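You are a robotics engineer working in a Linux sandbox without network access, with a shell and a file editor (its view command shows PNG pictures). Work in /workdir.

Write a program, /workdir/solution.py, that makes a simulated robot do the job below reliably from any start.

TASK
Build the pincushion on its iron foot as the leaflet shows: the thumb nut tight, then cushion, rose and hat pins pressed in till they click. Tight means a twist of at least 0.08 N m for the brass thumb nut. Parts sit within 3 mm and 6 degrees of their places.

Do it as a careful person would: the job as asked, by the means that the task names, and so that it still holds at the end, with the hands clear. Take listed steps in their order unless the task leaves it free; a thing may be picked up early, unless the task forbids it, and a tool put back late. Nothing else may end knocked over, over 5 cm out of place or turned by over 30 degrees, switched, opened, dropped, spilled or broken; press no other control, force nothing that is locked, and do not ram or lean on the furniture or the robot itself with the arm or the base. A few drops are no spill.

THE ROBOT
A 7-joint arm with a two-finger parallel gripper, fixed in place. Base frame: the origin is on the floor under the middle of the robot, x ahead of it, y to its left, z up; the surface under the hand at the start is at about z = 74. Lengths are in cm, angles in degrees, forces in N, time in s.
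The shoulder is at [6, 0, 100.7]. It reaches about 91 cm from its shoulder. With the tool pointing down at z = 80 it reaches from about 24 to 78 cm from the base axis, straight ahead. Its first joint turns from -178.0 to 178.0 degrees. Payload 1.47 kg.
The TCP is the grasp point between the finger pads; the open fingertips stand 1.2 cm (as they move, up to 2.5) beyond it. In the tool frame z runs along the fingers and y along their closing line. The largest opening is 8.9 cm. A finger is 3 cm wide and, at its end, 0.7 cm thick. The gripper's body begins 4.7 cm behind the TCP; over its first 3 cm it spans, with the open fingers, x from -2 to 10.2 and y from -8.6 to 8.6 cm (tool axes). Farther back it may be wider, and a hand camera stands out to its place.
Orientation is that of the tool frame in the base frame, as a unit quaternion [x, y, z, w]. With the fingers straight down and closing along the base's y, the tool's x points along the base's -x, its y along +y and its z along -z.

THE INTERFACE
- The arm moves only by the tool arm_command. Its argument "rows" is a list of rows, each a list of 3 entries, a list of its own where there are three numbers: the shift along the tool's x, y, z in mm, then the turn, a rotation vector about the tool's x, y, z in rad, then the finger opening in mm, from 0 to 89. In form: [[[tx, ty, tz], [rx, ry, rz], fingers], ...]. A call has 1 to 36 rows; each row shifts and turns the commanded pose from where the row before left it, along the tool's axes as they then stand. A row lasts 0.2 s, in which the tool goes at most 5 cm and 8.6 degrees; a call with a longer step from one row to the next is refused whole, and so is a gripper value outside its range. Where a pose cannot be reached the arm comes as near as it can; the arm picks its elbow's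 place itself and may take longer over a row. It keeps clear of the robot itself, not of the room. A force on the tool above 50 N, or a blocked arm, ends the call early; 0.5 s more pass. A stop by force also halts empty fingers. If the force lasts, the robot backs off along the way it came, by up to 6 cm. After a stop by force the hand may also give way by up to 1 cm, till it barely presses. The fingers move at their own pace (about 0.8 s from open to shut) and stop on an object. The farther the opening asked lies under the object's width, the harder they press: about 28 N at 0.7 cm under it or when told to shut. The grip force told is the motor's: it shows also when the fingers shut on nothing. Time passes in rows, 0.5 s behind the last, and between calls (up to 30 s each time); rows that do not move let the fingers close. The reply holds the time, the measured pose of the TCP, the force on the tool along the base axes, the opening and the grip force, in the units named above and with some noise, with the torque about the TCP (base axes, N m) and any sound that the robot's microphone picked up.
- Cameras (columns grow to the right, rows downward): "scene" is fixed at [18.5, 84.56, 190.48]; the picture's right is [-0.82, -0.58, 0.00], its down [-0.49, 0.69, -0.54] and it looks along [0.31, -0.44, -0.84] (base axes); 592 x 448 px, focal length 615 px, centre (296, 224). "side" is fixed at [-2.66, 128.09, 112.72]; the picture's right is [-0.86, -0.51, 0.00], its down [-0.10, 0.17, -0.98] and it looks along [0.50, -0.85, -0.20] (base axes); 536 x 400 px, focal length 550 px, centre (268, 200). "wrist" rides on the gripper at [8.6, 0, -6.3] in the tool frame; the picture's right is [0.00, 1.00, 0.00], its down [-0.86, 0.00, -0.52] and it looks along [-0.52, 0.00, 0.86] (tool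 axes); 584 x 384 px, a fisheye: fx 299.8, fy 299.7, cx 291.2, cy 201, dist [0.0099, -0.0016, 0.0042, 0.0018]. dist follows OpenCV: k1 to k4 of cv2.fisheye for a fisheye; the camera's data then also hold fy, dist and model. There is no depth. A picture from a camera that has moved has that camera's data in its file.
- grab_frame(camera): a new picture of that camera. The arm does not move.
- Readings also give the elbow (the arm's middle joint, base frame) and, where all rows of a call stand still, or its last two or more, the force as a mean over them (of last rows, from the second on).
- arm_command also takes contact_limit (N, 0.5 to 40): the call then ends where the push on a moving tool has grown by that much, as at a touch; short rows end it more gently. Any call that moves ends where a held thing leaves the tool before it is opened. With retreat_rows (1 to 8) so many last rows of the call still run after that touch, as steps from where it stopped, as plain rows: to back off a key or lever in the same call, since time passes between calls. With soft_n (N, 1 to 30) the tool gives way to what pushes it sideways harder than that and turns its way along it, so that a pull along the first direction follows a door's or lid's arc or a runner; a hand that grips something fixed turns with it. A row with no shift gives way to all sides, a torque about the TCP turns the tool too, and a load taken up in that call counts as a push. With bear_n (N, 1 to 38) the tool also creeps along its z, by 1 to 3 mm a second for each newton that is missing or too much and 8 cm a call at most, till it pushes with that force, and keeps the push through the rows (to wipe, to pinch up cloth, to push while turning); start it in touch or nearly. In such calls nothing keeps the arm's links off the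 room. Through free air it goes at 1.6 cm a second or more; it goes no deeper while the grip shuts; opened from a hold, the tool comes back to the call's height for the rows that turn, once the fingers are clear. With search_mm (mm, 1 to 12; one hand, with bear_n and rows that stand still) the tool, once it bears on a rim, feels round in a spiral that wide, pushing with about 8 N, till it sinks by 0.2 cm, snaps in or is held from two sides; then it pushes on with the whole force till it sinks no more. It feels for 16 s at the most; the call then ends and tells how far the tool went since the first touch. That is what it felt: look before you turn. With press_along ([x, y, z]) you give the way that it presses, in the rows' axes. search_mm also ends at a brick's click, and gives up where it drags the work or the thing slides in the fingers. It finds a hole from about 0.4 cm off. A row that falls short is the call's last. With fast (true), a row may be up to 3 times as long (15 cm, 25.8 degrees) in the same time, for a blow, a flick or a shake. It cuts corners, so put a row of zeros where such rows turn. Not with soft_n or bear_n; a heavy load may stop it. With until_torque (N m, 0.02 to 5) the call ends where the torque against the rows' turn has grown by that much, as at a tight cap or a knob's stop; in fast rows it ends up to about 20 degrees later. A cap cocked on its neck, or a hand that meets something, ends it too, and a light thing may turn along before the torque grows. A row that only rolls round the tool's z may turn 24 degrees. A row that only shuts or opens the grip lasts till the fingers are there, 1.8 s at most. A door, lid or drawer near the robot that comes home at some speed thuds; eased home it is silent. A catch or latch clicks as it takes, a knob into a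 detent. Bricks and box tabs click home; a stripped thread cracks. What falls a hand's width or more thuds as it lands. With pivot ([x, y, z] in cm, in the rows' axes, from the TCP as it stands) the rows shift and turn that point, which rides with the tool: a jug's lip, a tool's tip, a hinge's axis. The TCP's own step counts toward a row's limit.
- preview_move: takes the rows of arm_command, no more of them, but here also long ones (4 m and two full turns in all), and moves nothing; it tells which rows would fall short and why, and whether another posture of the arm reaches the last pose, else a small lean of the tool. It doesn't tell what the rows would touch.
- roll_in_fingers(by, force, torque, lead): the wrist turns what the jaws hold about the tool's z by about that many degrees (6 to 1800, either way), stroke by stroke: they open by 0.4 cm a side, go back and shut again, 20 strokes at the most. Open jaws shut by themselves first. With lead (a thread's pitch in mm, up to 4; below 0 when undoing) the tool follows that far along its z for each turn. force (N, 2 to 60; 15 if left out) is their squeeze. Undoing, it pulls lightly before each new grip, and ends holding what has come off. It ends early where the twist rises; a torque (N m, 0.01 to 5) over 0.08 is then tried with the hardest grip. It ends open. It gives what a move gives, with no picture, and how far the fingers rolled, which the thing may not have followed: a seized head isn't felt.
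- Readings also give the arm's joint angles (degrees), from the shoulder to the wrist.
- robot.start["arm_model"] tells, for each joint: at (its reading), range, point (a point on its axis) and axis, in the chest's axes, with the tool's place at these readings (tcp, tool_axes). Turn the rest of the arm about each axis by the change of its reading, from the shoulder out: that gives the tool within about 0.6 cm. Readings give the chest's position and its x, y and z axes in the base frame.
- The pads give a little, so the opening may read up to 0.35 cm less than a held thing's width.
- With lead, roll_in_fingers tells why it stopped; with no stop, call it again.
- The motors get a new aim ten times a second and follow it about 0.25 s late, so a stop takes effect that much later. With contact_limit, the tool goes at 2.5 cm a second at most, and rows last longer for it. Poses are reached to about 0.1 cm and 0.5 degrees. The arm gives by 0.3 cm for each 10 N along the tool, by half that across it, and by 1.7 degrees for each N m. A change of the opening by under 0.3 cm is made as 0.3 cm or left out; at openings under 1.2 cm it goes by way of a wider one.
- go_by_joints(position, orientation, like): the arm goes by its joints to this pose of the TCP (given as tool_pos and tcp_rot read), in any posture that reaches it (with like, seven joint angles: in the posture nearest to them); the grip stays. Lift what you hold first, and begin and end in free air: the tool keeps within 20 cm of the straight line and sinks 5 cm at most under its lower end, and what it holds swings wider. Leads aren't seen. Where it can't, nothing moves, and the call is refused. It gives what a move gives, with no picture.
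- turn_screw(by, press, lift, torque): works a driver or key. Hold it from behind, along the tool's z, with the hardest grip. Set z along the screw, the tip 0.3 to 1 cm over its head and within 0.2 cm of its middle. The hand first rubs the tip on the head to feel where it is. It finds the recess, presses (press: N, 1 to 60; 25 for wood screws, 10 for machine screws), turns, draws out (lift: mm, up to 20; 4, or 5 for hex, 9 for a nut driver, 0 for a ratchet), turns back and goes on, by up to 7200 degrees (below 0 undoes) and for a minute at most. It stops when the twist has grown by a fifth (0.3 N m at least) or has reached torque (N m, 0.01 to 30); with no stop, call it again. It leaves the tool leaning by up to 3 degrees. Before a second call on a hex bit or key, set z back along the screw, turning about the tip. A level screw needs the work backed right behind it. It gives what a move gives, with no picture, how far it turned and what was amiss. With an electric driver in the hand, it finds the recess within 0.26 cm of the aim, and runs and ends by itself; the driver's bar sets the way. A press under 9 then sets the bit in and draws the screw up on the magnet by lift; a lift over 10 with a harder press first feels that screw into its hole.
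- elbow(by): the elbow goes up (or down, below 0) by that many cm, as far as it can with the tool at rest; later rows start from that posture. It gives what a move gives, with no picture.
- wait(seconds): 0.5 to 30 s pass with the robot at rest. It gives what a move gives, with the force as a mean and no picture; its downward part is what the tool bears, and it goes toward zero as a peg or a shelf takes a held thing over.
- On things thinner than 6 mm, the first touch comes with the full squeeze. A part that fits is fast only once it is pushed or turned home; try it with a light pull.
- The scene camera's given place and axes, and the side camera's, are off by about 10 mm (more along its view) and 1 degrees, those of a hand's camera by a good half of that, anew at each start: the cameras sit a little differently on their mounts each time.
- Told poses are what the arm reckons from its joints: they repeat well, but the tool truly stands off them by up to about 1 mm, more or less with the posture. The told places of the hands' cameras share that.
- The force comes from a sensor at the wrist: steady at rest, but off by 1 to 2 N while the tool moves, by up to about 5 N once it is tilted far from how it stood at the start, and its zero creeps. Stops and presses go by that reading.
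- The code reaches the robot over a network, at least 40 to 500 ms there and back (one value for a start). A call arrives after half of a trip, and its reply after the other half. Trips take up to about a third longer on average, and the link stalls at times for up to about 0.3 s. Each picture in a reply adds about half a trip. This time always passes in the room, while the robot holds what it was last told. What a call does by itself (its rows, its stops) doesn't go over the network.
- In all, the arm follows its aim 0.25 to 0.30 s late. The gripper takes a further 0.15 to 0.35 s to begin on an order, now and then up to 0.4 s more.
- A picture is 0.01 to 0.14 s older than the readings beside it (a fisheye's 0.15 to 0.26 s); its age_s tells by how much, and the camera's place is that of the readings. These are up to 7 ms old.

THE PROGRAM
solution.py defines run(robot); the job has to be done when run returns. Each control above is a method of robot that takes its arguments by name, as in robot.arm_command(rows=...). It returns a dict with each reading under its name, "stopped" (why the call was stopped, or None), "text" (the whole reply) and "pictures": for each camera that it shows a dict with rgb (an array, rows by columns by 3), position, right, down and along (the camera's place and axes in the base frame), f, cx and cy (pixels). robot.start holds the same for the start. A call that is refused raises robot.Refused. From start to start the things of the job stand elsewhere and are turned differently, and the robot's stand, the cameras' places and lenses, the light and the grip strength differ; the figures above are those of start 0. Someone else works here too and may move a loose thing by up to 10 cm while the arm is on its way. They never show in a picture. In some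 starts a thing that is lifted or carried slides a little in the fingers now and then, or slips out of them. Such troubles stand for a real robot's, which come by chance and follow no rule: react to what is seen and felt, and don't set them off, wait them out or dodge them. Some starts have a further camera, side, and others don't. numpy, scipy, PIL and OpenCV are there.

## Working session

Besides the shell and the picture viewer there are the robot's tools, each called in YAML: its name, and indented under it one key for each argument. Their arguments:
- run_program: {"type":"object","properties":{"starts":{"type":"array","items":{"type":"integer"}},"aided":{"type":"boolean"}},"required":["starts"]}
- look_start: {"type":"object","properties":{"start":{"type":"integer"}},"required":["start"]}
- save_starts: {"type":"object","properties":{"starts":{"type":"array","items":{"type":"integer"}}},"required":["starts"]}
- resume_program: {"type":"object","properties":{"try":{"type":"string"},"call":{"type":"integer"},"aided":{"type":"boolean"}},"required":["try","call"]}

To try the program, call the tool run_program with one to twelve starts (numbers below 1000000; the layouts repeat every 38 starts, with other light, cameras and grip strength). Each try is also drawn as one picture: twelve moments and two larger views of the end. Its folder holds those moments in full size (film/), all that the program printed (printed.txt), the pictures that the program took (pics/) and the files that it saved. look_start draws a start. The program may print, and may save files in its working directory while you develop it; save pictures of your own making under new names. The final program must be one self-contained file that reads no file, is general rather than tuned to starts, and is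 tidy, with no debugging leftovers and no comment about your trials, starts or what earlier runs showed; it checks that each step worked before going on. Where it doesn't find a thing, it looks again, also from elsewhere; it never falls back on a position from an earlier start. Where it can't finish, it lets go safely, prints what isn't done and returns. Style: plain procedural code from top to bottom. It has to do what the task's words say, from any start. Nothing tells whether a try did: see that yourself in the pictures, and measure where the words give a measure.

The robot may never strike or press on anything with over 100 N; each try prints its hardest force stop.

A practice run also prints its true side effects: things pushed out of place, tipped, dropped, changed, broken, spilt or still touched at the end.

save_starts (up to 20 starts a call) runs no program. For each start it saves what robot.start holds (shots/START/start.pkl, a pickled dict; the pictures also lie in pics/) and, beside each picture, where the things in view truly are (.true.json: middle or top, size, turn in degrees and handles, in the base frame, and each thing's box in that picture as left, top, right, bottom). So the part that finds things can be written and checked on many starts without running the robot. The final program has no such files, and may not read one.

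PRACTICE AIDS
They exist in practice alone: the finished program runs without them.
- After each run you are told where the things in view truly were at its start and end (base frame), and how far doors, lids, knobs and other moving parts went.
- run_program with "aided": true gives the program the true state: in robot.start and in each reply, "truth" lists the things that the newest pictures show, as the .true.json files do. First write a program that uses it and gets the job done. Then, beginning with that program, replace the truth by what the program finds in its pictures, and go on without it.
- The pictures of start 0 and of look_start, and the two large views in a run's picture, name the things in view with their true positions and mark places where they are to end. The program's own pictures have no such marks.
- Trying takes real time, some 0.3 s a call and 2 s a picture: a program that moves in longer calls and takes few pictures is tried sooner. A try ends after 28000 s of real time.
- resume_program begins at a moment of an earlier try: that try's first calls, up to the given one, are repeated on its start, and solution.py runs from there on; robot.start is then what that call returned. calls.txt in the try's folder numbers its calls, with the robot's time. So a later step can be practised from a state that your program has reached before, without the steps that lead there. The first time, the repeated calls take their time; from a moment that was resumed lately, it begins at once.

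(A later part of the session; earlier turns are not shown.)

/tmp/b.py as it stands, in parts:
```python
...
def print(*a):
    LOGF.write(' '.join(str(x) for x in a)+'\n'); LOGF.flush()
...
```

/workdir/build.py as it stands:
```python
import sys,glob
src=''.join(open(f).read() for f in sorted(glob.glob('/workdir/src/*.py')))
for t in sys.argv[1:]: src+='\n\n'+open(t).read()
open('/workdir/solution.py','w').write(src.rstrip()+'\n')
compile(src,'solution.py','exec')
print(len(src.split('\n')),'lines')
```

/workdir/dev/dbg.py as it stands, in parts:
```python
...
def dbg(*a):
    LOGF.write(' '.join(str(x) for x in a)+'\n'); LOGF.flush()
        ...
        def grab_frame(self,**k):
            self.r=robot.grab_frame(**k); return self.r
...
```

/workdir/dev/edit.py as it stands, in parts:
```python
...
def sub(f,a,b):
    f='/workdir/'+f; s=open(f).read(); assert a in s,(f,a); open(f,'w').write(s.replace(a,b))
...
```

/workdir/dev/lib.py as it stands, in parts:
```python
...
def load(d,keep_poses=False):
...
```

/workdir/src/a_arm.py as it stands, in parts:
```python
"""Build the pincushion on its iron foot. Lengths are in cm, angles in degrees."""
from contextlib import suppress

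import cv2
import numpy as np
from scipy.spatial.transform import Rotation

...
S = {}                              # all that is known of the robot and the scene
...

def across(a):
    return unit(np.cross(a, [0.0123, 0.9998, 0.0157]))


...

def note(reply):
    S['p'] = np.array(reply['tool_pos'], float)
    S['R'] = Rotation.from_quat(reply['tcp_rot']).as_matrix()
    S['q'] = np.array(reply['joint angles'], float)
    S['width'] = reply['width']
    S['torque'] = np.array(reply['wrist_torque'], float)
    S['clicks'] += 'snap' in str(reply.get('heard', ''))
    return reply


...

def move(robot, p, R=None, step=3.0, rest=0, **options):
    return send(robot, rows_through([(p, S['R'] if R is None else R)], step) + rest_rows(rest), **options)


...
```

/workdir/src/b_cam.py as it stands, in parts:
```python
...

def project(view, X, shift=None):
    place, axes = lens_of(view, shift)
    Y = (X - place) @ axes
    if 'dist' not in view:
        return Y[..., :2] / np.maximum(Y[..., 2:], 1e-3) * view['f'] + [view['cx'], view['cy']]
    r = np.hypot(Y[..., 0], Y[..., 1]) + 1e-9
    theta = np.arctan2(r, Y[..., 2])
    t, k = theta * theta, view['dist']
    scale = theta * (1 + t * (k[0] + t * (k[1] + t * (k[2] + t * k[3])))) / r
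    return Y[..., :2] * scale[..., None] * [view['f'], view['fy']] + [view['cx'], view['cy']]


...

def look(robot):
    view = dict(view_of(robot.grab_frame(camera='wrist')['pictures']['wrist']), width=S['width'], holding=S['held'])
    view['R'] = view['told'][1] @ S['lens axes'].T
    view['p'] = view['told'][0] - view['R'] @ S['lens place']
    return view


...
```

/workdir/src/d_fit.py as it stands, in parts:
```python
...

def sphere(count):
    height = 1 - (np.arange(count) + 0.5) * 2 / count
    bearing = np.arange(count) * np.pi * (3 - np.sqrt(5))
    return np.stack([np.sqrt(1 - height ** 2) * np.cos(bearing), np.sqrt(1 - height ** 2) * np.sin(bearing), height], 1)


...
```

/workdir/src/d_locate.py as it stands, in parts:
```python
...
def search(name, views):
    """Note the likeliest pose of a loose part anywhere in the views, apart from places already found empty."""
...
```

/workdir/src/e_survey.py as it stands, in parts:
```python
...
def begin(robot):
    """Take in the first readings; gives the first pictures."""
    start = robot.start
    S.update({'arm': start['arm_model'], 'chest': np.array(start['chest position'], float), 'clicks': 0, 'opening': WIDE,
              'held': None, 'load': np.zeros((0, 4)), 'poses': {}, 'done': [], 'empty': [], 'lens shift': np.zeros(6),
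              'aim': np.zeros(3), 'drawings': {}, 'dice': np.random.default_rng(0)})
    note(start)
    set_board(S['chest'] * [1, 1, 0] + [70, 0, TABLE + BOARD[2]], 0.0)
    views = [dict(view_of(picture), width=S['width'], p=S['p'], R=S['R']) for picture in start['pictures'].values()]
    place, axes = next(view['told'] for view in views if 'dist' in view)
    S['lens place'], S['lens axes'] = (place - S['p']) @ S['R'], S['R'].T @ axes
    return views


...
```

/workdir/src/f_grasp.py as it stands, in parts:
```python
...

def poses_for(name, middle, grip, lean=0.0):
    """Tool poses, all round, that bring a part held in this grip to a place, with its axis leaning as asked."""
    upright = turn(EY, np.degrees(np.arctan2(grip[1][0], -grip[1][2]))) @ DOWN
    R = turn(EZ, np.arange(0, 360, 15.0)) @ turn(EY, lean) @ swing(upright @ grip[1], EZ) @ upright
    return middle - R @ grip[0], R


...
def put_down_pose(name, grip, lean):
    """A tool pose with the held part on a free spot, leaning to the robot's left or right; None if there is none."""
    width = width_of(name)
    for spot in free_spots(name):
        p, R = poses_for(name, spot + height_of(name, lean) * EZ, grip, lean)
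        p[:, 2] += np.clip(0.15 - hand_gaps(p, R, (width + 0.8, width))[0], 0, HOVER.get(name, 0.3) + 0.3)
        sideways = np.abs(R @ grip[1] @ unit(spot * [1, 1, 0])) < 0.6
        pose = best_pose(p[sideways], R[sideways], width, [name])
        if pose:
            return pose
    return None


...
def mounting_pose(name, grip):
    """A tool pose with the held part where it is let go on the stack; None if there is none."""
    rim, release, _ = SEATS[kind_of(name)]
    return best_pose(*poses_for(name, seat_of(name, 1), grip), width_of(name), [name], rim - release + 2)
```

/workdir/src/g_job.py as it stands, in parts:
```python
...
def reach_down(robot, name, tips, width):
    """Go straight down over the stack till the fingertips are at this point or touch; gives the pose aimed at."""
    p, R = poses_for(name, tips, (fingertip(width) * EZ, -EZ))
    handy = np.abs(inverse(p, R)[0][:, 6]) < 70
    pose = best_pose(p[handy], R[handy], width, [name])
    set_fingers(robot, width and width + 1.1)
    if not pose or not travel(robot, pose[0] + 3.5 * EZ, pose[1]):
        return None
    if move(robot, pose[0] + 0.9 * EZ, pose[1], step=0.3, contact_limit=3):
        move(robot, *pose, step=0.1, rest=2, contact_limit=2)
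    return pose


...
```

```bash
cd /workdir && python3 build.py && python3 - <<'EOF'
import ast,re,collections
s=open('solution.py').read(); t=ast.parse(s)
names=collections.Counter(n.id for n in ast.walk(t) if isinstance(n,ast.Name) and isinstance(n.ctx,ast.Load))
for n in t.body:
    if isinstance(n,ast.FunctionDef):
        if not names[n.name]: print('unused def',n.name)
        loads={x.id for x in ast.walk(n) if isinstance(x,ast.Name) and isinstance(x.ctx,ast.Load)}
        st={x.id for x in ast.walk(n) if isinstance(x,ast.Name) and isinstance(x.ctx,ast.Store)}|{a.arg for a in n.args.args}
        u=st-loads-{'_'}
        if u: print(n.name,'unused locals',u)
        if not ast.get_docstring(n): print('nodoc',n.name,end='; ')
    elif isinstance(n,ast.Assign):
        for x in ast.walk(n.targets[0]):
            if isinstance(x,ast.Name) and not names[x.id]: print('unused const',x.id)
print()
print(collections.Counter(re.findall(r"S\['([a-z ]+)'",s)))
L=s.split('\n')
for i,l in enumerate(L):
    if l.startswith('# -----'):
        k=0
        while L[i-1-k]=='': k+=1
        print(i,k,l[66:],'| next blank' if L[i+1]=='' else '| NO')
print(max(map(len,L)), s.count('\n\n\n\n'))
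EOF
grep -n "start\|try\b\|trial\|debug\|earlier" solution.py | grep "#\|\"\"\"" 
```

```text
1502 lines
nodoc unit; nodoc angle; nodoc across; nodoc grid; nodoc note; nodoc rest_rows; nodoc move; nodoc set_fingers; nodoc kind_of; nodoc width_of; nodoc project; nodoc look; nodoc to_box; nodoc to_cylinder; nodoc to_leaflet; nodoc sphere; nodoc has_room; nodoc is_there; poses_for unused locals {'name'}
nodoc holds; nodoc run; 
Counter({'p': 45, 'board': 19, 'poses': 15, 'clicks': 10, 'q': 9, 'board axes': 9, 'opening': 8, 'rod': 8, 'width': 7, 'held': 7, 'grip': 6, 'eyelets': 5, 'leaflet': 4, 'leaflet axes': 4, 'drawings': 4, 'done': 4, 'aim': 4, 'arm': 3, 'chest': 3, 'lens axes': 3, 'lens place': 3, 'leaflet reach': 3, 'empty': 3, 'lens shift': 2, 'dice': 2, 'torque': 1, 'load': 1, 'lilac': 1, 'table': 1})
19 2  geometry | next blank
47 2  the arm | next blank
138 2  the parts | next blank
221 2  pictures | next blank
285 2  the board and the leaflet | next blank
392 2  keeping clear of things | next blank
547 1  seeing the parts | next blank
791 3  finding the parts | next blank
914 2  looking round | next blank
981 2  choosing a grasp | next blank
1147 2  handling the parts | next blank
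1261 2  putting a part on the stack | next blank
1355 2  making a part fast | next blank
1460 2  the job | next blank
129 1
20:# ---------------------------------------------------------------- geometry
725:    """The starts evolved towards a higher score, the best first; spread shapes the first trial steps."""
```

```bash
cd /workdir && cat > /tmp/e4.py <<'EOF'
exec(open('/workdir/dev/edit.py').read())
sub('src/f_grasp.py',"def poses_for(name, middle, grip, lean=0.0):","def poses_for(middle, grip, lean=0.0):")
sub('src/f_grasp.py',"poses_for(name, spot +","poses_for(spot +")
sub('src/f_grasp.py',"poses_for(name, seat_of","poses_for(seat_of")
sub('src/g_job.py',"poses_for(name, tips,","poses_for(tips,")
sub('src/a_arm.py',"    S['torque'] = np.array(reply['wrist_torque'], float)\n","")
sub('src/a_arm.py',"def note(reply):\n",'def note(reply):\n    """Keep a reply\'s readings, and count the clicks heard."""\n')
sub('src/a_arm.py',"def across(a):\n",'def across(a):\n    """Some direction square to a."""\n')
sub('src/a_arm.py',"def move(robot, p, R=None, step=3.0, rest=0, **options):\n",'def move(robot, p, R=None, step=3.0, rest=0, **options):\n    """Go straight to a pose, by this step a row; True if nothing stopped the tool."""\n')
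sub('src/a_arm.py','"""Build the pincushion on its iron foot. Lengths are in cm, angles in degrees."""','''"""Build the pincushion on its iron foot.

The hand's camera finds the board, with the foot in its middle, and the loose parts, by matching their turned profiles to
pictures from several sides. Each part is then picked up, felt onto the rod or into its hole, made fast and looked at again.
Lengths are in cm, angles in degrees. A tool pose is a position p and a matrix R whose columns are the tool's axes.
"""''')
sub('src/b_cam.py',"def project(view, X, shift=None):\n",'def project(view, X, shift=None):\n    """The pixels at which the view shows these points."""\n')
sub('src/b_cam.py',"def look(robot):\n",'def look(robot):\n    """A new view from the hand\'s camera, with the tool\'s pose at that moment."""\n')
sub('src/d_fit.py',"spread shapes the first trial steps.","spread shapes the first steps.")
sub('src/d_fit.py','"""The starts evolved towards','"""The guesses evolved towards')
sub('src/d_fit.py',"def sphere(count):\n",'def sphere(count):\n    """Evenly spread directions."""\n')
s=open('/workdir/src/d_fit.py').read(); s=re.sub(r'\bstarts\b','guesses',s); open('/workdir/src/d_fit.py','w').write(s)
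sub('src/e_survey.py','"""Take in the first readings; gives the first pictures."""','"""Take in the first readings and give the first pictures; till the board is seen, all the far table counts as taken."""')
sub('build.py',"for t in sys.argv[1:]:","import re; src=re.sub(r'\\n+(# -{20})',r'\\n\\n\\n\\1',src)\nfor t in sys.argv[1:]:")
EOF
python3 /tmp/e4.py; grep -n "poses_for" src/*.py dev/*.py | cut -c1-150; python3 build.py; awk 'length>130' solution.py; python3 dev/dry.py 1 2>&1 | tail -9; head -30 solution.py; sed -n '/^def begin/,/^def find(/p' solution.py; cp solution.py final_a.py; md5sum solution.py
```

```text
src/f_grasp.py:38:def poses_for(middle, grip, lean=0.0):
src/f_grasp.py:123:        p, R = poses_for(spot + height_of(name, lean) * EZ, grip, lean)
src/f_grasp.py:165:    return best_pose(*poses_for(seat_of(name, 1), grip), width_of(name), [name], rim - release + 2)
src/g_job.py:230:    p, R = poses_for(tips, (fingertip(width) * EZ, -EZ))
1512 lines
thumb nut 68 ok (2s)
thumb nut 180 L105 (2s)
cushion 0 ok (1s)
cushion 95 ok (1s)
cushion 180 L90 (2s)
rose 36 ok (2s)
rose 156 L70 (1s)
hat pin 1 84 ok (1s)
hat pin 2 84 ok (1s)
"""Build the pincushion on its iron foot.

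The hand's camera finds the board, with the foot in its middle, and the loose parts, by matching their turned profiles to
pictures from several sides. Each part is then picked up, felt onto the rod or into its hole, made fast and looked at again.
Lengths are in cm, angles in degrees. A tool pose is a position p and a matrix R whose columns are the tool's axes.
"""
from contextlib import suppress

import cv2
import numpy as np
from scipy.spatial.transform import Rotation

EX, EY, EZ = np.eye(3)
DOWN = np.diag([-1.0, 1.0, -1.0])   # tool axes with the fingers straight down
TABLE = 74.0                        # height of the table top
BOARD = (12.5, 28.0, 1.1)           # half depth, half length and thickness of the project board
ROD = 13.2                          # height of the rod's tip over the board
HOLDERS = ((-5.5, -19.5), (-5.5, -24.3), (-7.0, 21.0))   # the stubs on the board, from its middle
LEAFLET = (21.05, 26.5, 30.0)       # half width, height and lean of the leaflet
WIDE = 8.9                          # largest opening of the fingers

S = {}                              # all that is known of the robot and the scene


# ---------------------------------------------------------------- geometry

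def unit(v):
    return v / (np.linalg.norm(v, axis=-1, keepdims=True) + 1e-12)


def begin(robot):
    """Take in the first readings and give the first pictures; till the board is seen, all the far table counts as taken."""
    start = robot.start
    S.update({'arm': start['arm_model'], 'chest': np.array(start['chest position'], float), 'clicks': 0, 'opening': WIDE,
              'held': None, 'load': np.zeros((0, 4)), 'poses': {}, 'done': [], 'empty': [], 'lens shift': np.zeros(6),
              'aim': np.zeros(3), 'drawings': {}, 'dice': np.random.default_rng(0)})
    note(start)
    set_board(S['chest'] * [1, 1, 0] + [70, 0, TABLE + BOARD[2]], 0.0)
    views = [dict(view_of(picture), width=S['width'], p=S['p'], R=S['R']) for picture in start['pictures'].values()]
    place, axes = next(view['told'] for view in views if 'dist' in view)
    S['lens place'], S['lens axes'] = (place - S['p']) @ S['R'], S['R'].T @ axes
    return views


def learn_work_place(robot, views):
    """Find the board, the leaflet and the parts; True if the board was found."""
    for bearing in (0.0, 30.0, -30.0, 0.0):
        middle = find_board(views)
        if middle is not None:
            set_board(middle, 0.0)
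            settle_arm(robot, *waiting_pose())
            views = survey(robot)
            nearer = find_board(views)
            set_board(middle if nearer is None else nearer, 0.0)
            if len(views) > 3 and measure_board(views):
                measure_leaflet(views)
                take_stock(views)
                return True
            regroup(robot)
        settle_arm(robot, turn(EZ, bearing) @ [40, 0, TABLE + 36], turn(EZ, bearing + 180) @ DOWN)
        views = [look(robot), view_of(robot.grab_frame(camera='scene')['pictures']['scene'])]
    return False


def find(robot, name):
f155392d724be2aa706c949173ebefa1  solution.py
```

run_program:
  starts: [100,101,102,103,104,105,106,107,108,109,110,111]
  aided: false

```text
start 100: the program ran to its end; ended at 1195 s after 466 calls; force stops 0; side effects: none; picture: runs/022_start100/film.png
truly, at the start (base frame, cm): lace bobbin middle [75.9, 18.1, 77.3], turned -40.0 degrees; pearl collar middle [67.1, 30.8, 75.7], turned -73.0 degrees; green ribbon bobbin middle [67.5, 37.3, 76.1], turned 99.0 degrees; tart tin middle [70.5, -4.0, 75.7], turned -90.0 degrees; brass thumb nut middle [70.5, -12.5, 76.1], turned -90.0 degrees; velvet cushion middle [71.3, -22.8, 75.9], turned -84.0 degrees; ivory paper rose middle [47.1, 4.4, 75.1], turned -29.0 degrees; pearl hat pin middle [59.0, -11.5, 78.4], turned -90.0 degrees; pearl hat pin middle [59.0, -16.3, 78.4], turned -90.0 degrees; iron foot middle [64.5, 8.0, 81.7], turned -90.0 degrees; lilac project board middle [64.5, 8.0, 75.3], turned -90.0 degrees; pincushion leaflet middle [90.5, 11.1, 87.3], turned -90.0 degrees
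truly, at the end (base frame, cm): lace bobbin middle [64.5, 8.0, 80.3], turned -52.0 degrees; pearl collar middle [64.5, 7.9, 83.1], turned -90.0 degrees; green ribbon bobbin middle [64.5, 7.9, 85.2], turned 54.0 degrees; tart tin middle [64.5, 8.0, 87.3], turned -123.0 degrees; brass thumb nut middle [64.5, 8.0, 88.1], turned -61.0 degrees; velvet cushion middle [64.5, 8.0, 88.9], turned -91.0 degrees; ivory paper rose middle [64.5, 8.0, 91.0], turned -26.0 degrees; pearl hat pin middle [64.5, 5.9, 92.6], turned -77.0 degrees; pearl hat pin middle [64.6, 10.0, 92.6], turned -33.0 degrees; iron foot middle [64.5, 8.0, 81.7], turned -90.0 degrees; lilac project board middle [64.5, 8.0, 75.3], turned -90.0 degrees
The pincushion is built.

start 101: the program ran to its end; ended at 1333 s after 545 calls; force stops 0; side effects: none; picture: runs/022_start101/film.png
truly, at the start (base frame, cm): lace bobbin middle [67.2, 44.2, 77.3], turned -50.0 degrees; pearl collar middle [69.0, 51.9, 75.7], turned -105.0 degrees; green ribbon bobbin middle [68.0, 27.6, 76.6], turned 176.0 degrees; tart tin middle [64.7, 16.2, 75.7], turned -11.0 degrees; brass thumb nut middle [69.9, 9.1, 76.1], turned 21.0 degrees; velvet cushion middle [62.4, 7.7, 77.0], turned 162.0 degrees; ivory paper rose middle [44.1, 22.7, 75.1], turned 85.0 degrees; pearl hat pin middle [54.0, 8.5, 78.4], turned -90.0 degrees; pearl hat pin middle [54.0, 3.7, 78.4], turned -90.0 degrees
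truly, at the end (base frame, cm): lace bobbin middle [59.5, 28.0, 80.3], turned -68.0 degrees; pearl collar middle [59.5, 28.1, 83.1], turned -165.0 degrees; green ribbon bobbin middle [59.5, 28.0, 85.2], turned -165.0 degrees; tart tin middle [59.5, 28.1, 87.3], turned 38.0 degrees; brass thumb nut middle [59.5, 28.0, 88.1], turned 134.0 degrees; velvet cushion middle [59.5, 28.1, 88.9], turned -91.0 degrees; ivory paper rose middle [59.4, 28.1, 91.0], turned 94.0 degrees; pearl hat pin middle [59.5, 26.0, 92.6], turned -75.0 degrees; pearl hat pin middle [59.5, 30.1, 92.6], turned -60.0 degrees; iron foot middle [59.5, 28.0, 81.7], turned -91.0 degrees; lilac project board middle [59.5, 28.0, 75.3], turned -90.0 degrees
The pincushion is built.

start 102: the program ran to its end; ended at 1122 s after 475 calls; force stops 0; side effects: none; picture: runs/022_start102/film.png
truly, at the start (base frame, cm): lace bobbin middle [64.6, 24.3, 77.3], turned -5.0 degrees; pearl collar middle [70.2, 28.2, 75.7], turned -10.0 degrees; green ribbon bobbin middle [74.6, 16.8, 76.6], turned 134.0 degrees; tart tin middle [70.5, 1.0, 75.7], turned -90.0 degrees; brass thumb nut middle [76.1, -5.1, 76.1], turned 3.0 degrees; velvet cushion middle [68.6, -18.4, 75.9], turned -112.0 degrees; ivory paper rose middle [52.9, 12.4, 76.2], turned 175.0 degrees; pearl hat pin middle [59.0, -6.5, 78.4], turned -90.0 degrees; pearl hat pin middle [59.0, -11.3, 78.4], turned -90.0 degrees; iron foot middle [64.5, 13.0, 81.7], turned -90.0 degrees
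truly, at the end (base frame, cm): lace bobbin middle [64.5, 12.9, 80.3], turned -11.0 degrees; pearl collar middle [64.5, 13.0, 83.1], turned -35.0 degrees; green ribbon bobbin middle [64.5, 13.0, 85.2], turned 73.0 degrees; tart tin middle [64.5, 12.9, 87.3], turned -126.0 degrees; brass thumb nut middle [64.5, 13.0, 88.1], turned 53.0 degrees; velvet cushion middle [64.5, 12.9, 88.9], turned -90.0 degrees; ivory paper rose middle [64.5, 12.8, 91.0], turned 155.0 degrees; pearl hat pin middle [64.5, 10.8, 92.6], turned -66.0 degrees; pearl hat pin middle [64.5, 15.0, 92.6], turned -28.0 degrees; iron foot middle [64.5, 13.0, 81.7], turned -90.0 degrees; lilac project board middle [64.5, 13.0, 75.3], turned -90.0 degrees
The pincushion is built.

start 103: the program ran to its end; ended at 1207 s after 473 calls; force stops 0; side effects: none; picture: runs/022_start103/film.png
truly, at the start (base frame, cm): lace bobbin middle [62.6, 51.0, 76.2], turned -11.0 degrees; pearl collar middle [67.5, 24.4, 75.7], turned 32.0 degrees; green ribbon bobbin middle [70.6, 32.2, 76.6], turned 160.0 degrees; tart tin middle [64.1, -3.8, 75.7], turned -125.0 degrees; brass thumb nut middle [71.9, -1.1, 76.1], turned -91.0 degrees; velvet cushion middle [54.5, 6.0, 77.0], turned -90.0 degrees; ivory paper rose middle [46.0, 20.6, 74.9], turned 62.0 degrees; pearl hat pin middle [54.0, -1.5, 78.4], turned -90.0 degrees; pearl hat pin middle [54.0, -6.3, 78.4], turned -90.0 degrees; iron foot middle [59.5, 18.0, 81.7], turned -90.0 degrees; lilac project board middle [59.5, 18.0, 75.3], turned -90.0 degrees
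truly, at the end (base frame, cm): lace bobbin middle [59.5, 18.0, 80.3], turned 36.0 degrees; pearl collar middle [59.5, 18.0, 83.1], turned 26.0 degrees; green ribbon bobbin middle [59.6, 18.0, 85.2], turned 150.0 degrees; tart tin middle [59.6, 18.0, 87.3], turned -101.0 degrees; brass thumb nut middle [59.5, 18.0, 88.1], turned -40.0 degrees; velvet cushion middle [59.6, 18.0, 88.9], turned -91.0 degrees; ivory paper rose middle [59.6, 18.1, 91.0], turned -34.0 degrees; pearl hat pin middle [59.6, 16.0, 92.6], turned -76.0 degrees; pearl hat pin middle [59.6, 20.1, 92.6], turned -62.0 degrees; iron foot middle [59.5, 18.0, 81.7], turned -90.0 degrees; lilac project board middle [59.5, 18.0, 75.3], turned -90.0 degrees
The pincushion is built.

start 104: the program ran to its end; ended at 1234 s after 508 calls; force stops 0; side effects: none; picture: runs/022_start104/film.png
truly, at the start (base frame, cm): lace bobbin middle [64.3, 49.1, 77.3], turned 176.0 degrees; pearl collar middle [68.8, 36.1, 75.7], turned -150.0 degrees; green ribbon bobbin middle [67.5, 24.7, 76.6], turned 107.0 degrees; tart tin middle [68.1, 8.2, 75.7], turned -91.0 degrees; brass thumb nut middle [65.5, 2.5, 76.1], turned -90.0 degrees; velvet cushion middle [50.6, 11.7, 77.0], turned -148.0 degrees; ivory paper rose middle [47.7, 25.4, 76.2], turned 12.0 degrees; pearl hat pin middle [54.0, 3.5, 78.4], turned -90.0 degrees; pearl hat pin middle [54.0, -1.3, 78.4], turned -90.0 degrees
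truly, at the end (base frame, cm): lace bobbin middle [59.5, 23.0, 80.3], turned 170.0 degrees; pearl collar middle [59.5, 23.0, 83.1], turned 178.0 degrees; green ribbon bobbin middle [59.5, 23.1, 85.2], turned 136.0 degrees; tart tin middle [59.5, 23.1, 87.3], turned -56.0 degrees; brass thumb nut middle [59.5, 23.0, 88.1], turned -52.0 degrees; velvet cushion middle [59.5, 23.1, 88.9], turned -90.0 degrees; ivory paper rose middle [59.5, 23.1, 91.0], turned -7.0 degrees; pearl hat pin middle [59.6, 21.0, 92.6], turned -75.0 degrees; pearl hat pin middle [59.6, 25.1, 92.6], turned -60.0 degrees; iron foot middle [59.5, 23.0, 81.7], turned -91.0 degrees; lilac project board middle [59.5, 23.0, 75.3], turned -90.0 degrees
The pincushion is built.

start 105: the program ran to its end; ended at 1135 s after 446 calls; force stops 0; side effects: none; picture: runs/022_start105/film.png
truly, at the start (base frame, cm): lace bobbin middle [58.1, 16.2, 77.3], turned -176.0 degrees; pearl collar middle [62.7, 27.1, 75.1], turned 172.0 degrees; green ribbon bobbin middle [71.6, 18.4, 76.6], turned 81.0 degrees; tart tin middle [65.5, -14.0, 75.7], turned -90.0 degrees; brass thumb nut middle [73.1, -16.7, 75.1], turned -27.0 degrees; velvet cushion middle [63.5, -28.6, 77.0], turned -86.0 degrees; ivory paper rose middle [43.6, 3.7, 75.1], turned -109.0 degrees; pearl hat pin middle [54.0, -21.5, 78.4], turned -90.0 degrees; pearl hat pin middle [54.0, -26.3, 78.4], turned -90.0 degrees; iron foot middle [59.5, -2.0, 81.7], turned -90.0 degrees; lilac project board middle [59.5, -2.0, 75.3], turned -90.0 degrees
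truly, at the end (base frame, cm): lace bobbin middle [59.5, -1.9, 80.3], turned 164.0 degrees; pearl collar middle [59.5, -2.0, 83.1], turned 75.0 degrees; green ribbon bobbin middle [59.5, -2.0, 85.2], turned 44.0 degrees; tart tin middle [59.5, -2.0, 87.3], turned -87.0 degrees; brass thumb nut middle [59.5, -2.0, 88.1], turned 155.0 degrees; velvet cushion middle [59.5, -2.0, 88.9], turned -92.0 degrees; ivory paper rose middle [59.6, -2.0, 91.0], turned -121.0 degrees; pearl hat pin middle [59.5, -4.1, 92.6], turned -71.0 degrees; pearl hat pin middle [59.5, 0.1, 92.6], turned -49.0 degrees; iron foot middle [59.5, -2.0, 81.7], turned -91.0 degrees; lilac project board middle [59.5, -2.0, 75.3], turned -90.0 degrees
The pincushion is built.

start 106: the program ran to its end; ended at 1067 s after 435 calls; force stops 0; side effects: none; picture: runs/022_start106/film.png
truly, at the start (base frame, cm): lace bobbin middle [61.1, 23.8, 77.3], turned 17.0 degrees; pearl collar middle [66.6, 38.1, 75.7], turned -72.0 degrees; green ribbon bobbin middle [59.1, 33.1, 76.6], turned 60.0 degrees; tart tin middle [68.7, -0.3, 75.7], turned 29.0 degrees; brass thumb nut middle [65.7, -8.5, 76.1], turned -102.0 degrees; velvet cushion middle [64.6, -15.9, 76.7], turned 172.0 degrees; ivory paper rose middle [47.8, 31.9, 76.2], turned 154.0 degrees; pearl hat pin middle [54.0, -6.5, 78.4], turned -90.0 degrees; pearl hat pin middle [54.0, -11.3, 78.4], turned -90.0 degrees; iron foot middle [59.5, 13.0, 81.7], turned -90.0 degrees; lilac project board middle [59.5, 13.0, 75.3], turned -90.0 degrees
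truly, at the end (base frame, cm): lace bobbin middle [59.5, 13.1, 80.3], turned 13.0 degrees; pearl collar middle [59.4, 13.1, 83.1], turned -88.0 degrees; green ribbon bobbin middle [59.4, 13.1, 85.2], turned 50.0 degrees; tart tin middle [59.4, 13.1, 87.3], turned 74.0 degrees; brass thumb nut middle [59.5, 13.0, 88.1], turned -118.0 degrees; velvet cushion middle [59.4, 13.1, 88.9], turned -90.0 degrees; ivory paper rose middle [59.4, 13.0, 91.0], turned 135.0 degrees; pearl hat pin middle [59.5, 11.0, 92.6], turned -64.0 degrees; pearl hat pin middle [59.4, 15.2, 92.6], turned -34.0 degrees; iron foot middle [59.5, 13.0, 81.7], turned -90.0 degrees; lilac project board middle [59.5, 13.0, 75.3], turned -90.0 degrees
The pincushion is built.

start 107: the program ran to its end; ended at 1092 s after 460 calls; force stops 0; side effects: none; picture: runs/022_start107/film.png
truly, at the start (base frame, cm): lace bobbin middle [74.0, 38.3, 77.3], turned -84.0 degrees; pearl collar middle [67.3, 32.7, 75.7], turned -33.0 degrees; green ribbon bobbin middle [75.8, 16.9, 76.6], turned -63.0 degrees; tart tin middle [70.5, 6.0, 75.7], turned -90.0 degrees; brass thumb nut middle [73.7, -3.8, 76.1], turned -120.0 degrees; velvet cushion middle [66.2, -3.6, 77.0], turned -159.0 degrees; ivory paper rose middle [47.4, 41.0, 75.1], turned 12.0 degrees; pearl hat pin middle [59.0, -1.5, 78.4], turned -90.0 degrees; pearl hat pin middle [59.0, -6.3, 78.4], turned -90.0 degrees; iron foot middle [64.5, 18.0, 81.7], turned -90.0 degrees; lilac project board middle [64.5, 18.0, 75.3], turned -90.0 degrees
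truly, at the end (base frame, cm): lace bobbin middle [64.6, 18.0, 80.3], turned -48.0 degrees; pearl collar middle [64.6, 18.0, 83.1], turned -48.0 degrees; green ribbon bobbin middle [64.5, 18.0, 85.2], turned -87.0 degrees; tart tin middle [64.5, 18.1, 87.3], turned -78.0 degrees; brass thumb nut middle [64.5, 18.0, 88.1], turned -104.0 degrees; velvet cushion middle [64.5, 18.1, 88.9], turned -90.0 degrees; ivory paper rose middle [64.5, 18.1, 91.0], turned -17.0 degrees; pearl hat pin middle [64.5, 16.0, 92.6], turned -75.0 degrees; pearl hat pin middle [64.5, 20.1, 92.6], turned -65.0 degrees; iron foot middle [64.5, 18.0, 81.7], turned -90.0 degrees; lilac project board middle [64.5, 18.0, 75.3], turned -90.0 degrees
The pincushion is built.

start 108: the program ran to its end; ended at 1171 s after 464 calls; force stops 0; side effects: none; picture: runs/022_start108/film.png
truly, at the start (base frame, cm): lace bobbin middle [75.8, 25.7, 77.3], turned 89.0 degrees; pearl collar middle [72.4, 44.2, 75.7], turned 134.0 degrees; green ribbon bobbin middle [59.7, 47.1, 76.6], turned 76.0 degrees; tart tin middle [74.4, 15.5, 75.7], turned 4.0 degrees; brass thumb nut middle [72.9, 6.7, 76.1], turned 147.0 degrees; velvet cushion middle [59.5, 16.0, 77.0], turned -90.0 degrees; ivory paper rose middle [52.9, 25.1, 76.2], turned -102.0 degrees; pearl hat pin middle [59.0, 8.5, 78.4], turned -90.0 degrees; pearl hat pin middle [59.0, 3.7, 78.4], turned -90.0 degrees; iron foot middle [64.5, 28.0, 81.7], turned -90.0 degrees; lilac project board middle [64.5, 28.0, 75.3], turned -90.0 degrees
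truly, at the end (base frame, cm): lace bobbin middle [64.5, 28.0, 80.3], turned 100.0 degrees; pearl collar middle [64.6, 28.0, 83.1], turned 136.0 degrees; green ribbon bobbin middle [64.6, 28.0, 85.2], turned 144.0 degrees; tart tin middle [64.6, 28.0, 87.3], turned -5.0 degrees; brass thumb nut middle [64.5, 28.0, 88.1], turned 169.0 degrees; velvet cushion middle [64.6, 28.0, 88.9], turned -92.0 degrees; ivory paper rose middle [64.6, 28.0, 91.0], turned -116.0 degrees; pearl hat pin middle [64.5, 26.0, 92.6], turned -71.0 degrees; pearl hat pin middle [64.6, 30.1, 92.6], turned -60.0 degrees; iron foot middle [64.5, 28.0, 81.7], turned -90.0 degrees; lilac project board middle [64.5, 28.0, 75.3], turned -90.0 degrees
The pincushion is built.

start 109: the program ran to its end; ended at 1031 s after 422 calls; force stops 0; side effects: none; picture: runs/022_start109/film.png
truly, at the start (base frame, cm): lace bobbin middle [53.7, 33.8, 77.3], turned -92.0 degrees; pearl collar middle [56.2, 42.9, 75.7], turned -15.0 degrees; green ribbon bobbin middle [73.5, 22.5, 76.1], turned 81.0 degrees; tart tin middle [70.8, 11.6, 75.7], turned -62.0 degrees; brass thumb nut middle [68.8, 4.3, 76.1], turned 75.0 degrees; velvet cushion middle [54.5, 11.0, 77.0], turned -90.0 degrees; ivory paper rose middle [48.7, 26.1, 76.2], turned 126.0 degrees; pearl hat pin middle [54.0, 3.5, 78.4], turned -90.0 degrees; pearl hat pin middle [54.0, -1.3, 78.4], turned -90.0 degrees; iron foot middle [59.5, 23.0, 81.7], turned -90.0 degrees; lilac project board middle [59.5, 23.0, 75.3], turned -90.0 degrees
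truly, at the end (base frame, cm): lace bobbin middle [59.5, 23.0, 80.3], turned -102.0 degrees; pearl collar middle [59.5, 23.0, 83.1], turned -10.0 degrees; green ribbon bobbin middle [59.5, 23.0, 85.2], turned -29.0 degrees; tart tin middle [59.5, 23.0, 87.3], turned -81.0 degrees; brass thumb nut middle [59.5, 23.0, 88.1], turned 95.0 degrees; velvet cushion middle [59.5, 23.0, 88.9], turned -89.0 degrees; ivory paper rose middle [59.4, 23.0, 91.0], turned 112.0 degrees; pearl hat pin middle [59.6, 20.9, 92.6], turned -60.0 degrees; pearl hat pin middle [59.5, 25.1, 92.6], turned -58.0 degrees; iron foot middle [59.5, 23.0, 81.7], turned -90.0 degrees; lilac project board middle [59.5, 23.0, 75.3], turned -90.0 degrees
The pincushion is built.

start 110: the program ran to its end; ended at 1267 s after 500 calls; force stops 0; side effects: none; picture: runs/022_start110/film.png
truly, at the start (base frame, cm): lace bobbin middle [64.6, 39.2, 77.3], turned 92.0 degrees; pearl collar middle [55.0, 44.0, 75.7], turned 136.0 degrees; green ribbon bobbin middle [70.6, 30.4, 76.6], turned -57.0 degrees; tart tin middle [65.5, 6.0, 75.7], turned -90.0 degrees; brass thumb nut middle [67.4, -0.7, 76.1], turned -40.0 degrees; velvet cushion middle [45.9, 7.2, 76.7], turned 179.0 degrees; ivory paper rose middle [42.5, 14.3, 75.0], turned -40.0 degrees; pearl hat pin middle [54.0, -1.5, 78.4], turned -90.0 degrees; pearl hat pin middle [54.0, -6.3, 78.4], turned -90.0 degrees; iron foot middle [59.5, 18.0, 81.7], turned -90.0 degrees; lilac project board middle [59.5, 18.0, 75.3], turned -90.0 degrees
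truly, at the end (base frame, cm): lace bobbin middle [59.5, 17.9, 80.3], turned 78.0 degrees; pearl collar middle [59.6, 18.0, 83.1], turned 111.0 degrees; green ribbon bobbin middle [59.6, 18.0, 85.2], turned -75.0 degrees; tart tin middle [59.5, 18.0, 87.3], turned -56.0 degrees; brass thumb nut middle [59.5, 18.0, 88.1], turned -25.0 degrees; velvet cushion middle [59.5, 18.0, 88.9], turned -91.0 degrees; ivory paper rose middle [60.3, 17.8, 91.8], turned -140.0 degrees; pearl hat pin middle [54.0, -1.5, 78.4], turned -90.0 degrees; pearl hat pin middle [54.0, -6.3, 78.4], turned -90.0 degrees; iron foot middle [59.5, 18.0, 81.7], turned -90.0 degrees; lilac project board middle [59.5, 18.0, 75.3], turned -90.0 degrees
Not done: rose, hat pin 1, hat pin 2

start 111: the program ran to its end; ended at 1154 s after 440 calls; force stops 0; side effects: none; picture: runs/022_start111/film.png
truly, at the start (base frame, cm): lace bobbin middle [69.2, 13.9, 77.3], turned 85.0 degrees; pearl collar middle [71.8, -7.3, 75.7], turned 18.0 degrees; green ribbon bobbin middle [57.1, 24.5, 76.6], turned -28.0 degrees; tart tin middle [65.5, -14.0, 75.7], turned -90.0 degrees; brass thumb nut middle [69.1, -23.4, 76.1], turned -38.0 degrees; velvet cushion middle [55.0, -13.3, 77.0], turned -37.0 degrees; ivory paper rose middle [49.2, 0.4, 76.2], turned 158.0 degrees; pearl hat pin middle [54.0, -21.5, 78.4], turned -90.0 degrees; pearl hat pin middle [54.0, -26.3, 78.4], turned -90.0 degrees
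truly, at the end (base frame, cm): lace bobbin middle [59.5, -2.1, 80.3], turned 72.0 degrees; pearl collar middle [59.5, -2.0, 83.1], turned 71.0 degrees; green ribbon bobbin middle [59.5, -2.0, 85.2], turned -42.0 degrees; tart tin middle [59.4, -2.0, 87.3], turned -63.0 degrees; brass thumb nut middle [59.5, -2.0, 88.1], turned -18.0 degrees; velvet cushion middle [59.4, -2.0, 88.9], turned 87.0 degrees; ivory paper rose middle [59.4, -2.1, 91.0], turned 129.0 degrees; pearl hat pin middle [59.4, -4.1, 92.6], turned -71.0 degrees; pearl hat pin middle [59.5, 0.1, 92.6], turned -53.0 degrees; iron foot middle [59.5, -2.0, 81.7], turned -91.0 degrees; lilac project board middle [59.5, -2.0, 75.3], turned -90.0 degrees
The pincushion is built.
```

View /workdir/runs/022_start110/film.png

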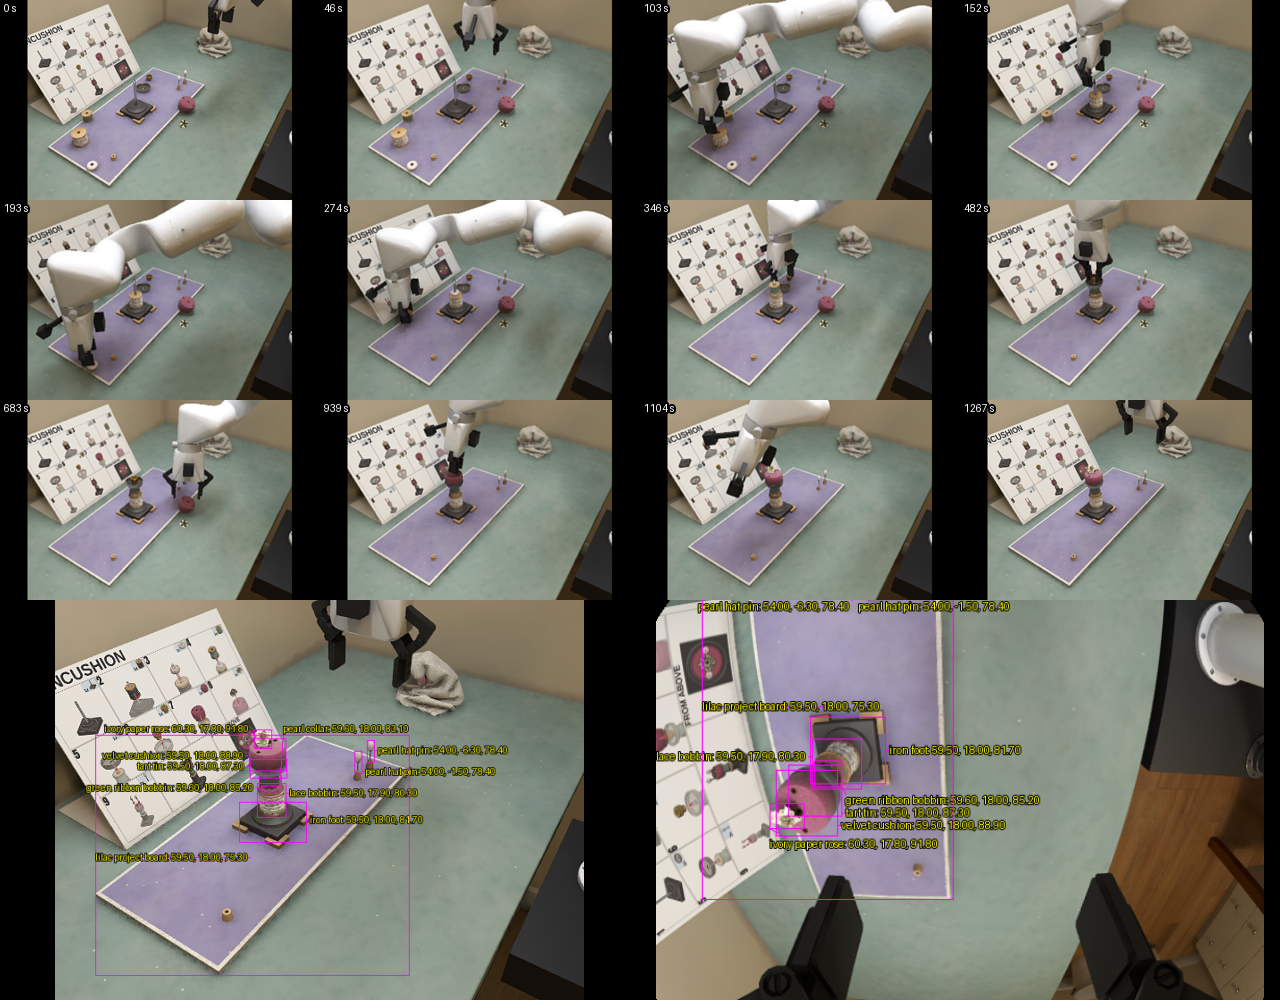

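```bash
cd /workdir; ls runs/022_start110; wc -l runs/022_start110/calls.txt; sed -n '290,420p' runs/022_start110/calls.txt | cut -c1-170; ls runs/022_start110/pics | tail -60 | tr '\n' ' '
```

```text
calls.txt
film
film.png
pics
printed.txt
solution.py
500 runs/022_start110/calls.txt
290 768.3 s grab_frame
291 771.1 s arm_command
292 774.4 s arm_command
293 776.9 s arm_command
294 778.7 s arm_command
295 781.0 s arm_command
296 783.3 s arm_command
297 785.5 s arm_command
298 786.8 s arm_command
299 789.1 s arm_command
300 792.6 s arm_command
301 792.8 s grab_frame
302 796.2 s arm_command
303 796.3 s grab_frame
304 799.9 s arm_command
305 800.0 s grab_frame
306 801.7 s arm_command
307 805.5 s arm_command
308 805.6 s grab_frame
309 809.8 s arm_command
310 810.0 s grab_frame
311 814.1 s arm_command
312 814.2 s grab_frame
313 819.4 s arm_command
314 819.5 s grab_frame
315 823.1 s arm_command
316 829.6 s arm_command
317 829.8 s grab_frame
318 831.6 s arm_command
319 838.3 s arm_command
320 838.4 s grab_frame
321 843.8 s arm_command
322 843.9 s grab_frame
323 848.1 s arm_command
324 848.2 s grab_frame
325 853.4 s arm_command
326 853.5 s grab_frame
327 856.9 s arm_command
328 863.5 s arm_command
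329 863.6 s grab_frame
330 865.9 s arm_command
331 868.0 s arm_command
332 870.0 s arm_command
333 871.1 s arm_command
334 872.5 s arm_command
335 873.8 s arm_command
336 880.6 s arm_command
337 880.7 s grab_frame
338 883.0 s arm_command
339 886.6 s arm_command
340 888.1 s arm_command
341 889.4 s arm_command
342 890.9 s arm_command
343 892.8 s arm_command
344 897.8 s arm_command
345 897.9 s grab_frame
346 902.1 s arm_command
347 902.2 s grab_frame
348 905.8 s arm_command
349 905.9 s grab_frame
350 909.7 s arm_command
351 909.9 s grab_frame
352 914.2 s arm_command
353 916.5 s arm_command
354 916.6 s grab_frame
355 918.9 s arm_command
356 920.8 s arm_command
357 922.8 s arm_command
358 923.8 s arm_command
359 925.3 s arm_command
360 926.6 s arm_command
361 932.4 s arm_command
362 932.5 s grab_frame
363 934.0 s arm_command
364 938.7 s arm_command
365 941.4 s arm_command
366 942.9 s arm_command
367 944.1 s arm_command
368 945.6 s arm_command
369 947.7 s arm_command
370 951.3 s arm_command
371 951.4 s grab_frame
372 955.1 s arm_command
373 955.3 s grab_frame
374 959.2 s arm_command
375 959.4 s grab_frame
376 961.1 s arm_command
377 965.4 s arm_command
378 965.5 s grab_frame
379 969.7 s arm_command
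380 969.9 s grab_frame
381 977.5 s arm_command
382 977.6 s grab_frame
383 980.6 s arm_command
384 980.9 s grab_frame
385 985.1 s arm_command
386 985.2 s grab_frame
387 990.0 s arm_command
388 990.1 s grab_frame
389 993.9 s arm_command
390 994.0 s grab_frame
391 998.6 s arm_command
392 998.8 s grab_frame
393 1003.2 s arm_command
394 1003.3 s grab_frame
395 1008.6 s arm_command
396 1014.0 s arm_command
397 1014.2 s grab_frame
398 1017.6 s arm_command
399 1017.7 s grab_frame
400 1021.1 s arm_command
401 1021.2 s grab_frame
402 1027.0 s arm_command
403 1028.3 s elbow
404 1028.4 s grab_frame
405 1031.5 s arm_command
406 1035.1 s arm_command
407 1035.2 s grab_frame
408 1039.4 s arm_command
409 1039.5 s grab_frame
410 1047.1 s arm_command
411 1047.3 s grab_frame
412 1049.9 s arm_command
413 1050.0 s grab_frame
414 1055.0 s arm_command
415 1055.2 s grab_frame
416 1061.0 s arm_command
417 1061.1 s grab_frame
418 1064.7 s arm_command
419 1064.8 s grab_frame
420 1070.4 s arm_command
483_wrist.json 483_wrist.png 485_wrist.json 485_wrist.png 487_wrist.json 487_wrist.png 489_wrist.json 489_wrist.png 491_wrist.json 491_wrist.png 495_wrist.json 495_wrist.png 497_wrist.json 497_wrist.png 499_wrist.json 499_wrist.png 501_wrist.json 501_wrist.png 504_wrist.json 504_wrist.png 507_wrist.json 507_wrist.png 509_wrist.json 509_wrist.png 511_wrist.json 511_wrist.png 513_wrist.json 513_wrist.png 515_wrist.json 515_wrist.png 517_wrist.json 517_wrist.png 519_wrist.json 519_wrist.png 521_wrist.json 521_wrist.png 524_wrist.json 524_wrist.png 526_wrist.json 526_wrist.png 529_wrist.json 529_wrist.png 531_wrist.json 531_wrist.png 533_wrist.json 533_wrist.png 536_wrist.json 536_wrist.png 538_wrist.json 538_wrist.png 540_wrist.json 540_wrist.png 542_wrist.json 542_wrist.png 545_wrist.json 545_wrist.png 547_wrist.json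 547_wrist.png 549_wrist.json 549_wrist.png 
```

```bash
cd /workdir && python3 - <<'EOF'
import glob,re,json
import numpy as np, cv2
from PIL import Image
d='runs/022_start110'
calls=[l.split() for l in open(d+'/calls.txt')]
grabs=[int(c[0]) for c in calls if c[-1]=='grab_frame']
files=sorted(glob.glob(d+'/pics/*_wrist.png'),key=lambda f:int(f.split('/')[-1].split('_')[0]))[1:]
print(len(grabs),len(files))
ims=[]
for g,f in zip(grabs,files):
    if 308<=g<=375:
        im=np.array(Image.open(f).convert('RGB'))[60:384,110:470].copy()
        im=cv2.resize(im,None,fx=.8,fy=.8,interpolation=cv2.INTER_AREA)
        cv2.putText(im,str(g),(4,18),0,.6,(255,255,0),2); ims.append(im)
print(len(ims)); ims+=[ims[0]*0]*(-len(ims)%5)
Image.fromarray(np.vstack([np.hstack(ims[i:i+5]) for i in range(0,len(ims),5)])).save('/tmp/a.png')
print(open(files[-1][:-3]+'json').read())
EOF
```

```text
154 154
20
{"position": [56.61, 29.45, 98.99], "right": [0.9713, 0.238, -0.0063], "down": [0.1409, -0.553, 0.8213], "along": [0.1921, -0.7985, -0.5706], "f": 299.8, "cx": 291.2, "cy": 201.0, "fy": 299.7, "dist": [0.0099, -0.0016, 0.0042, 0.0018], "model": "fisheye", "age_s": 0.182}
```

View /tmp/a.png

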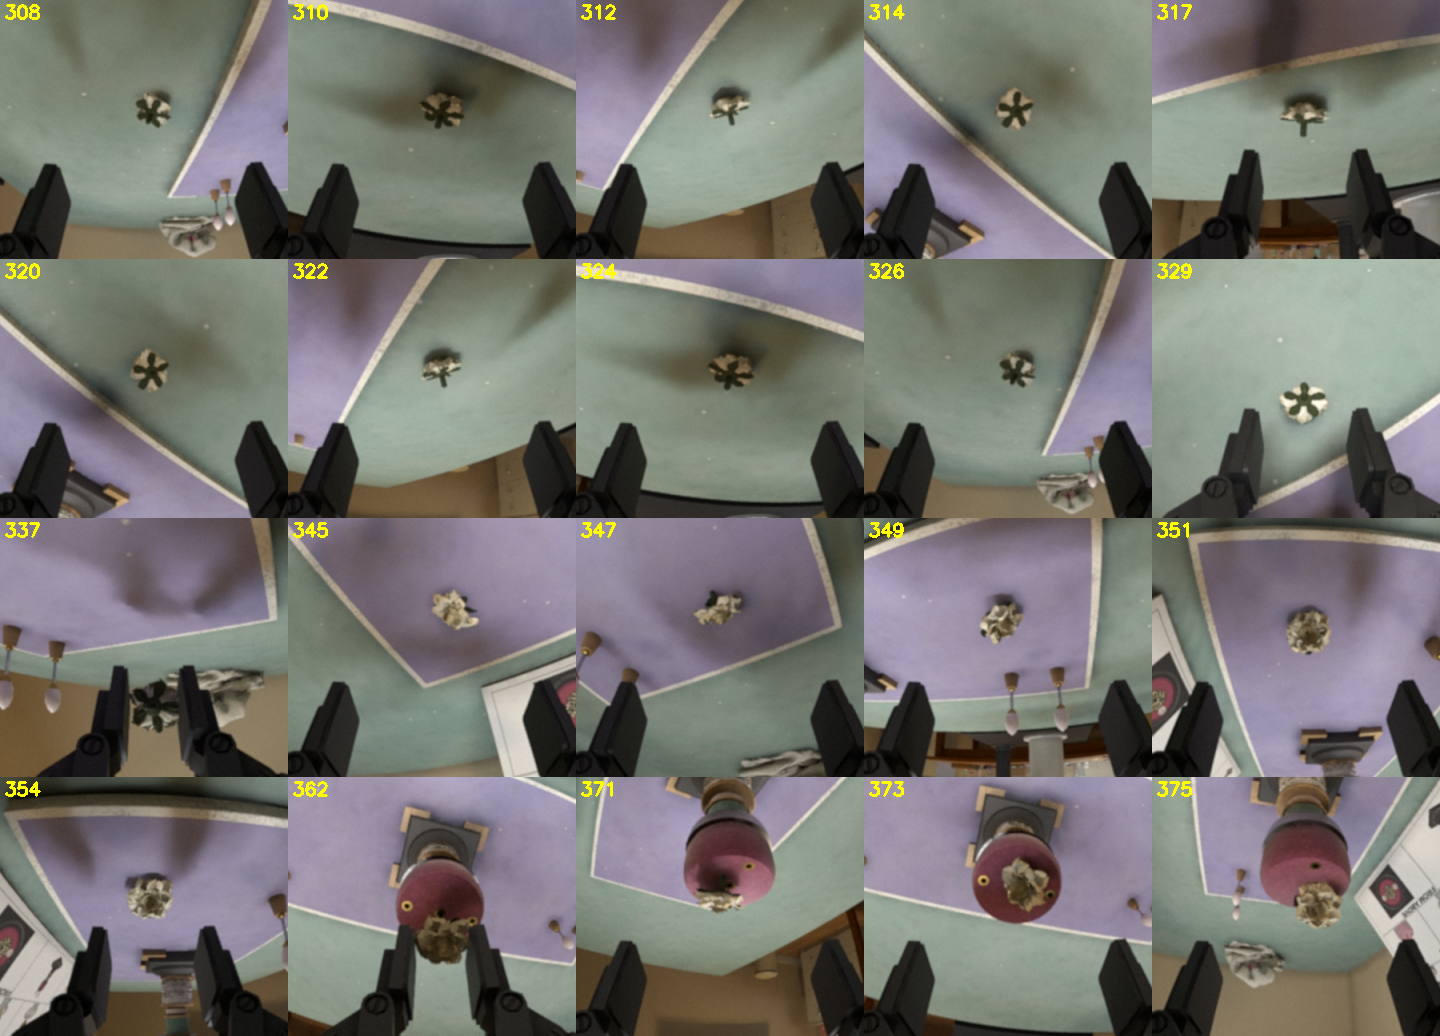

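```bash
cd /workdir && cat > solution.py <<'EOF'
def run(robot):
    s = robot.start
    print({k: s[k] for k in ('time_s', 'tool_pos', 'width', 'finger_force', 'contact_force', 'stopped') if k in s}, s.get('heard'))
    r = robot.grab_frame(camera='wrist')
    print([t for t in r.get('truth', []) if 'rose' in t['name']])
EOF
python3 - <<'EOF'
import glob,re,pickle,numpy as np
np.set_printoptions(precision=1,suppress=True)
for f in sorted(glob.glob('runs/0[12]*/dbg.txt')):
    L=open(f).read().split('\n'); 
    try: rod=pickle.load(open(f.replace('dbg.txt','log.pkl'),'rb'))['S']['rod']
    except Exception: continue
    for i,l in enumerate(L):
        if 'left the tool' in l:
            p=np.array(eval(re.search(r'(\[[-\d., ]+\]) F',l)[1]))
            c=[x for x in L[:i] if '< close_on' in x][-1]; p0=np.array(re.search(r' p \[(.*?)\]',c)[1].split(),float)
            n=[x for x in L[:i] if '> do_step' in x][-1].split(' ',5)[-1]
            print(f[5:-8],n,'from pick',np.linalg.norm((p-p0)[:2]).round(1),'to rod',np.linalg.norm((p-rod)[:2]).round(1),'z',p[2],re.search(r'row \d+',l)[0] if 'row' in l else '')
print('rose widths')
W=[]
for f in sorted(glob.glob('runs/0(1[6-9]|2)*/dbg.txt')+glob.glob('runs/01[6-9]*/dbg.txt')+glob.glob('runs/02*/dbg.txt')):
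    on=False; w=[]
    for l in open(f):
        if '> do_step' in l: on='rose' in l
        if on and re.search('< (poke|close_on|see_grip)',l): w.append(float(re.search(r' w ([\d.]+)',l)[1]))
    if w: W.append((min(w),max(w),f[5:-8]))
print(sorted(W)[:14], max(x[1] for x in W))
EOF
```

```text
017_start0 lace bobbin from pick 0.1 to rod 14.5 z 82.32 row 4
017_start0 thumb nut from pick 0.0 to rod 22.8 z 81.11 row 3
018_start34 thumb nut from pick 16.7 to rod 3.5 z 92.28 row 10Traceback (most recent call last):
  File "<stdin>", line 9, in <module>
TypeError: 'NoneType' object is not subscriptable
```

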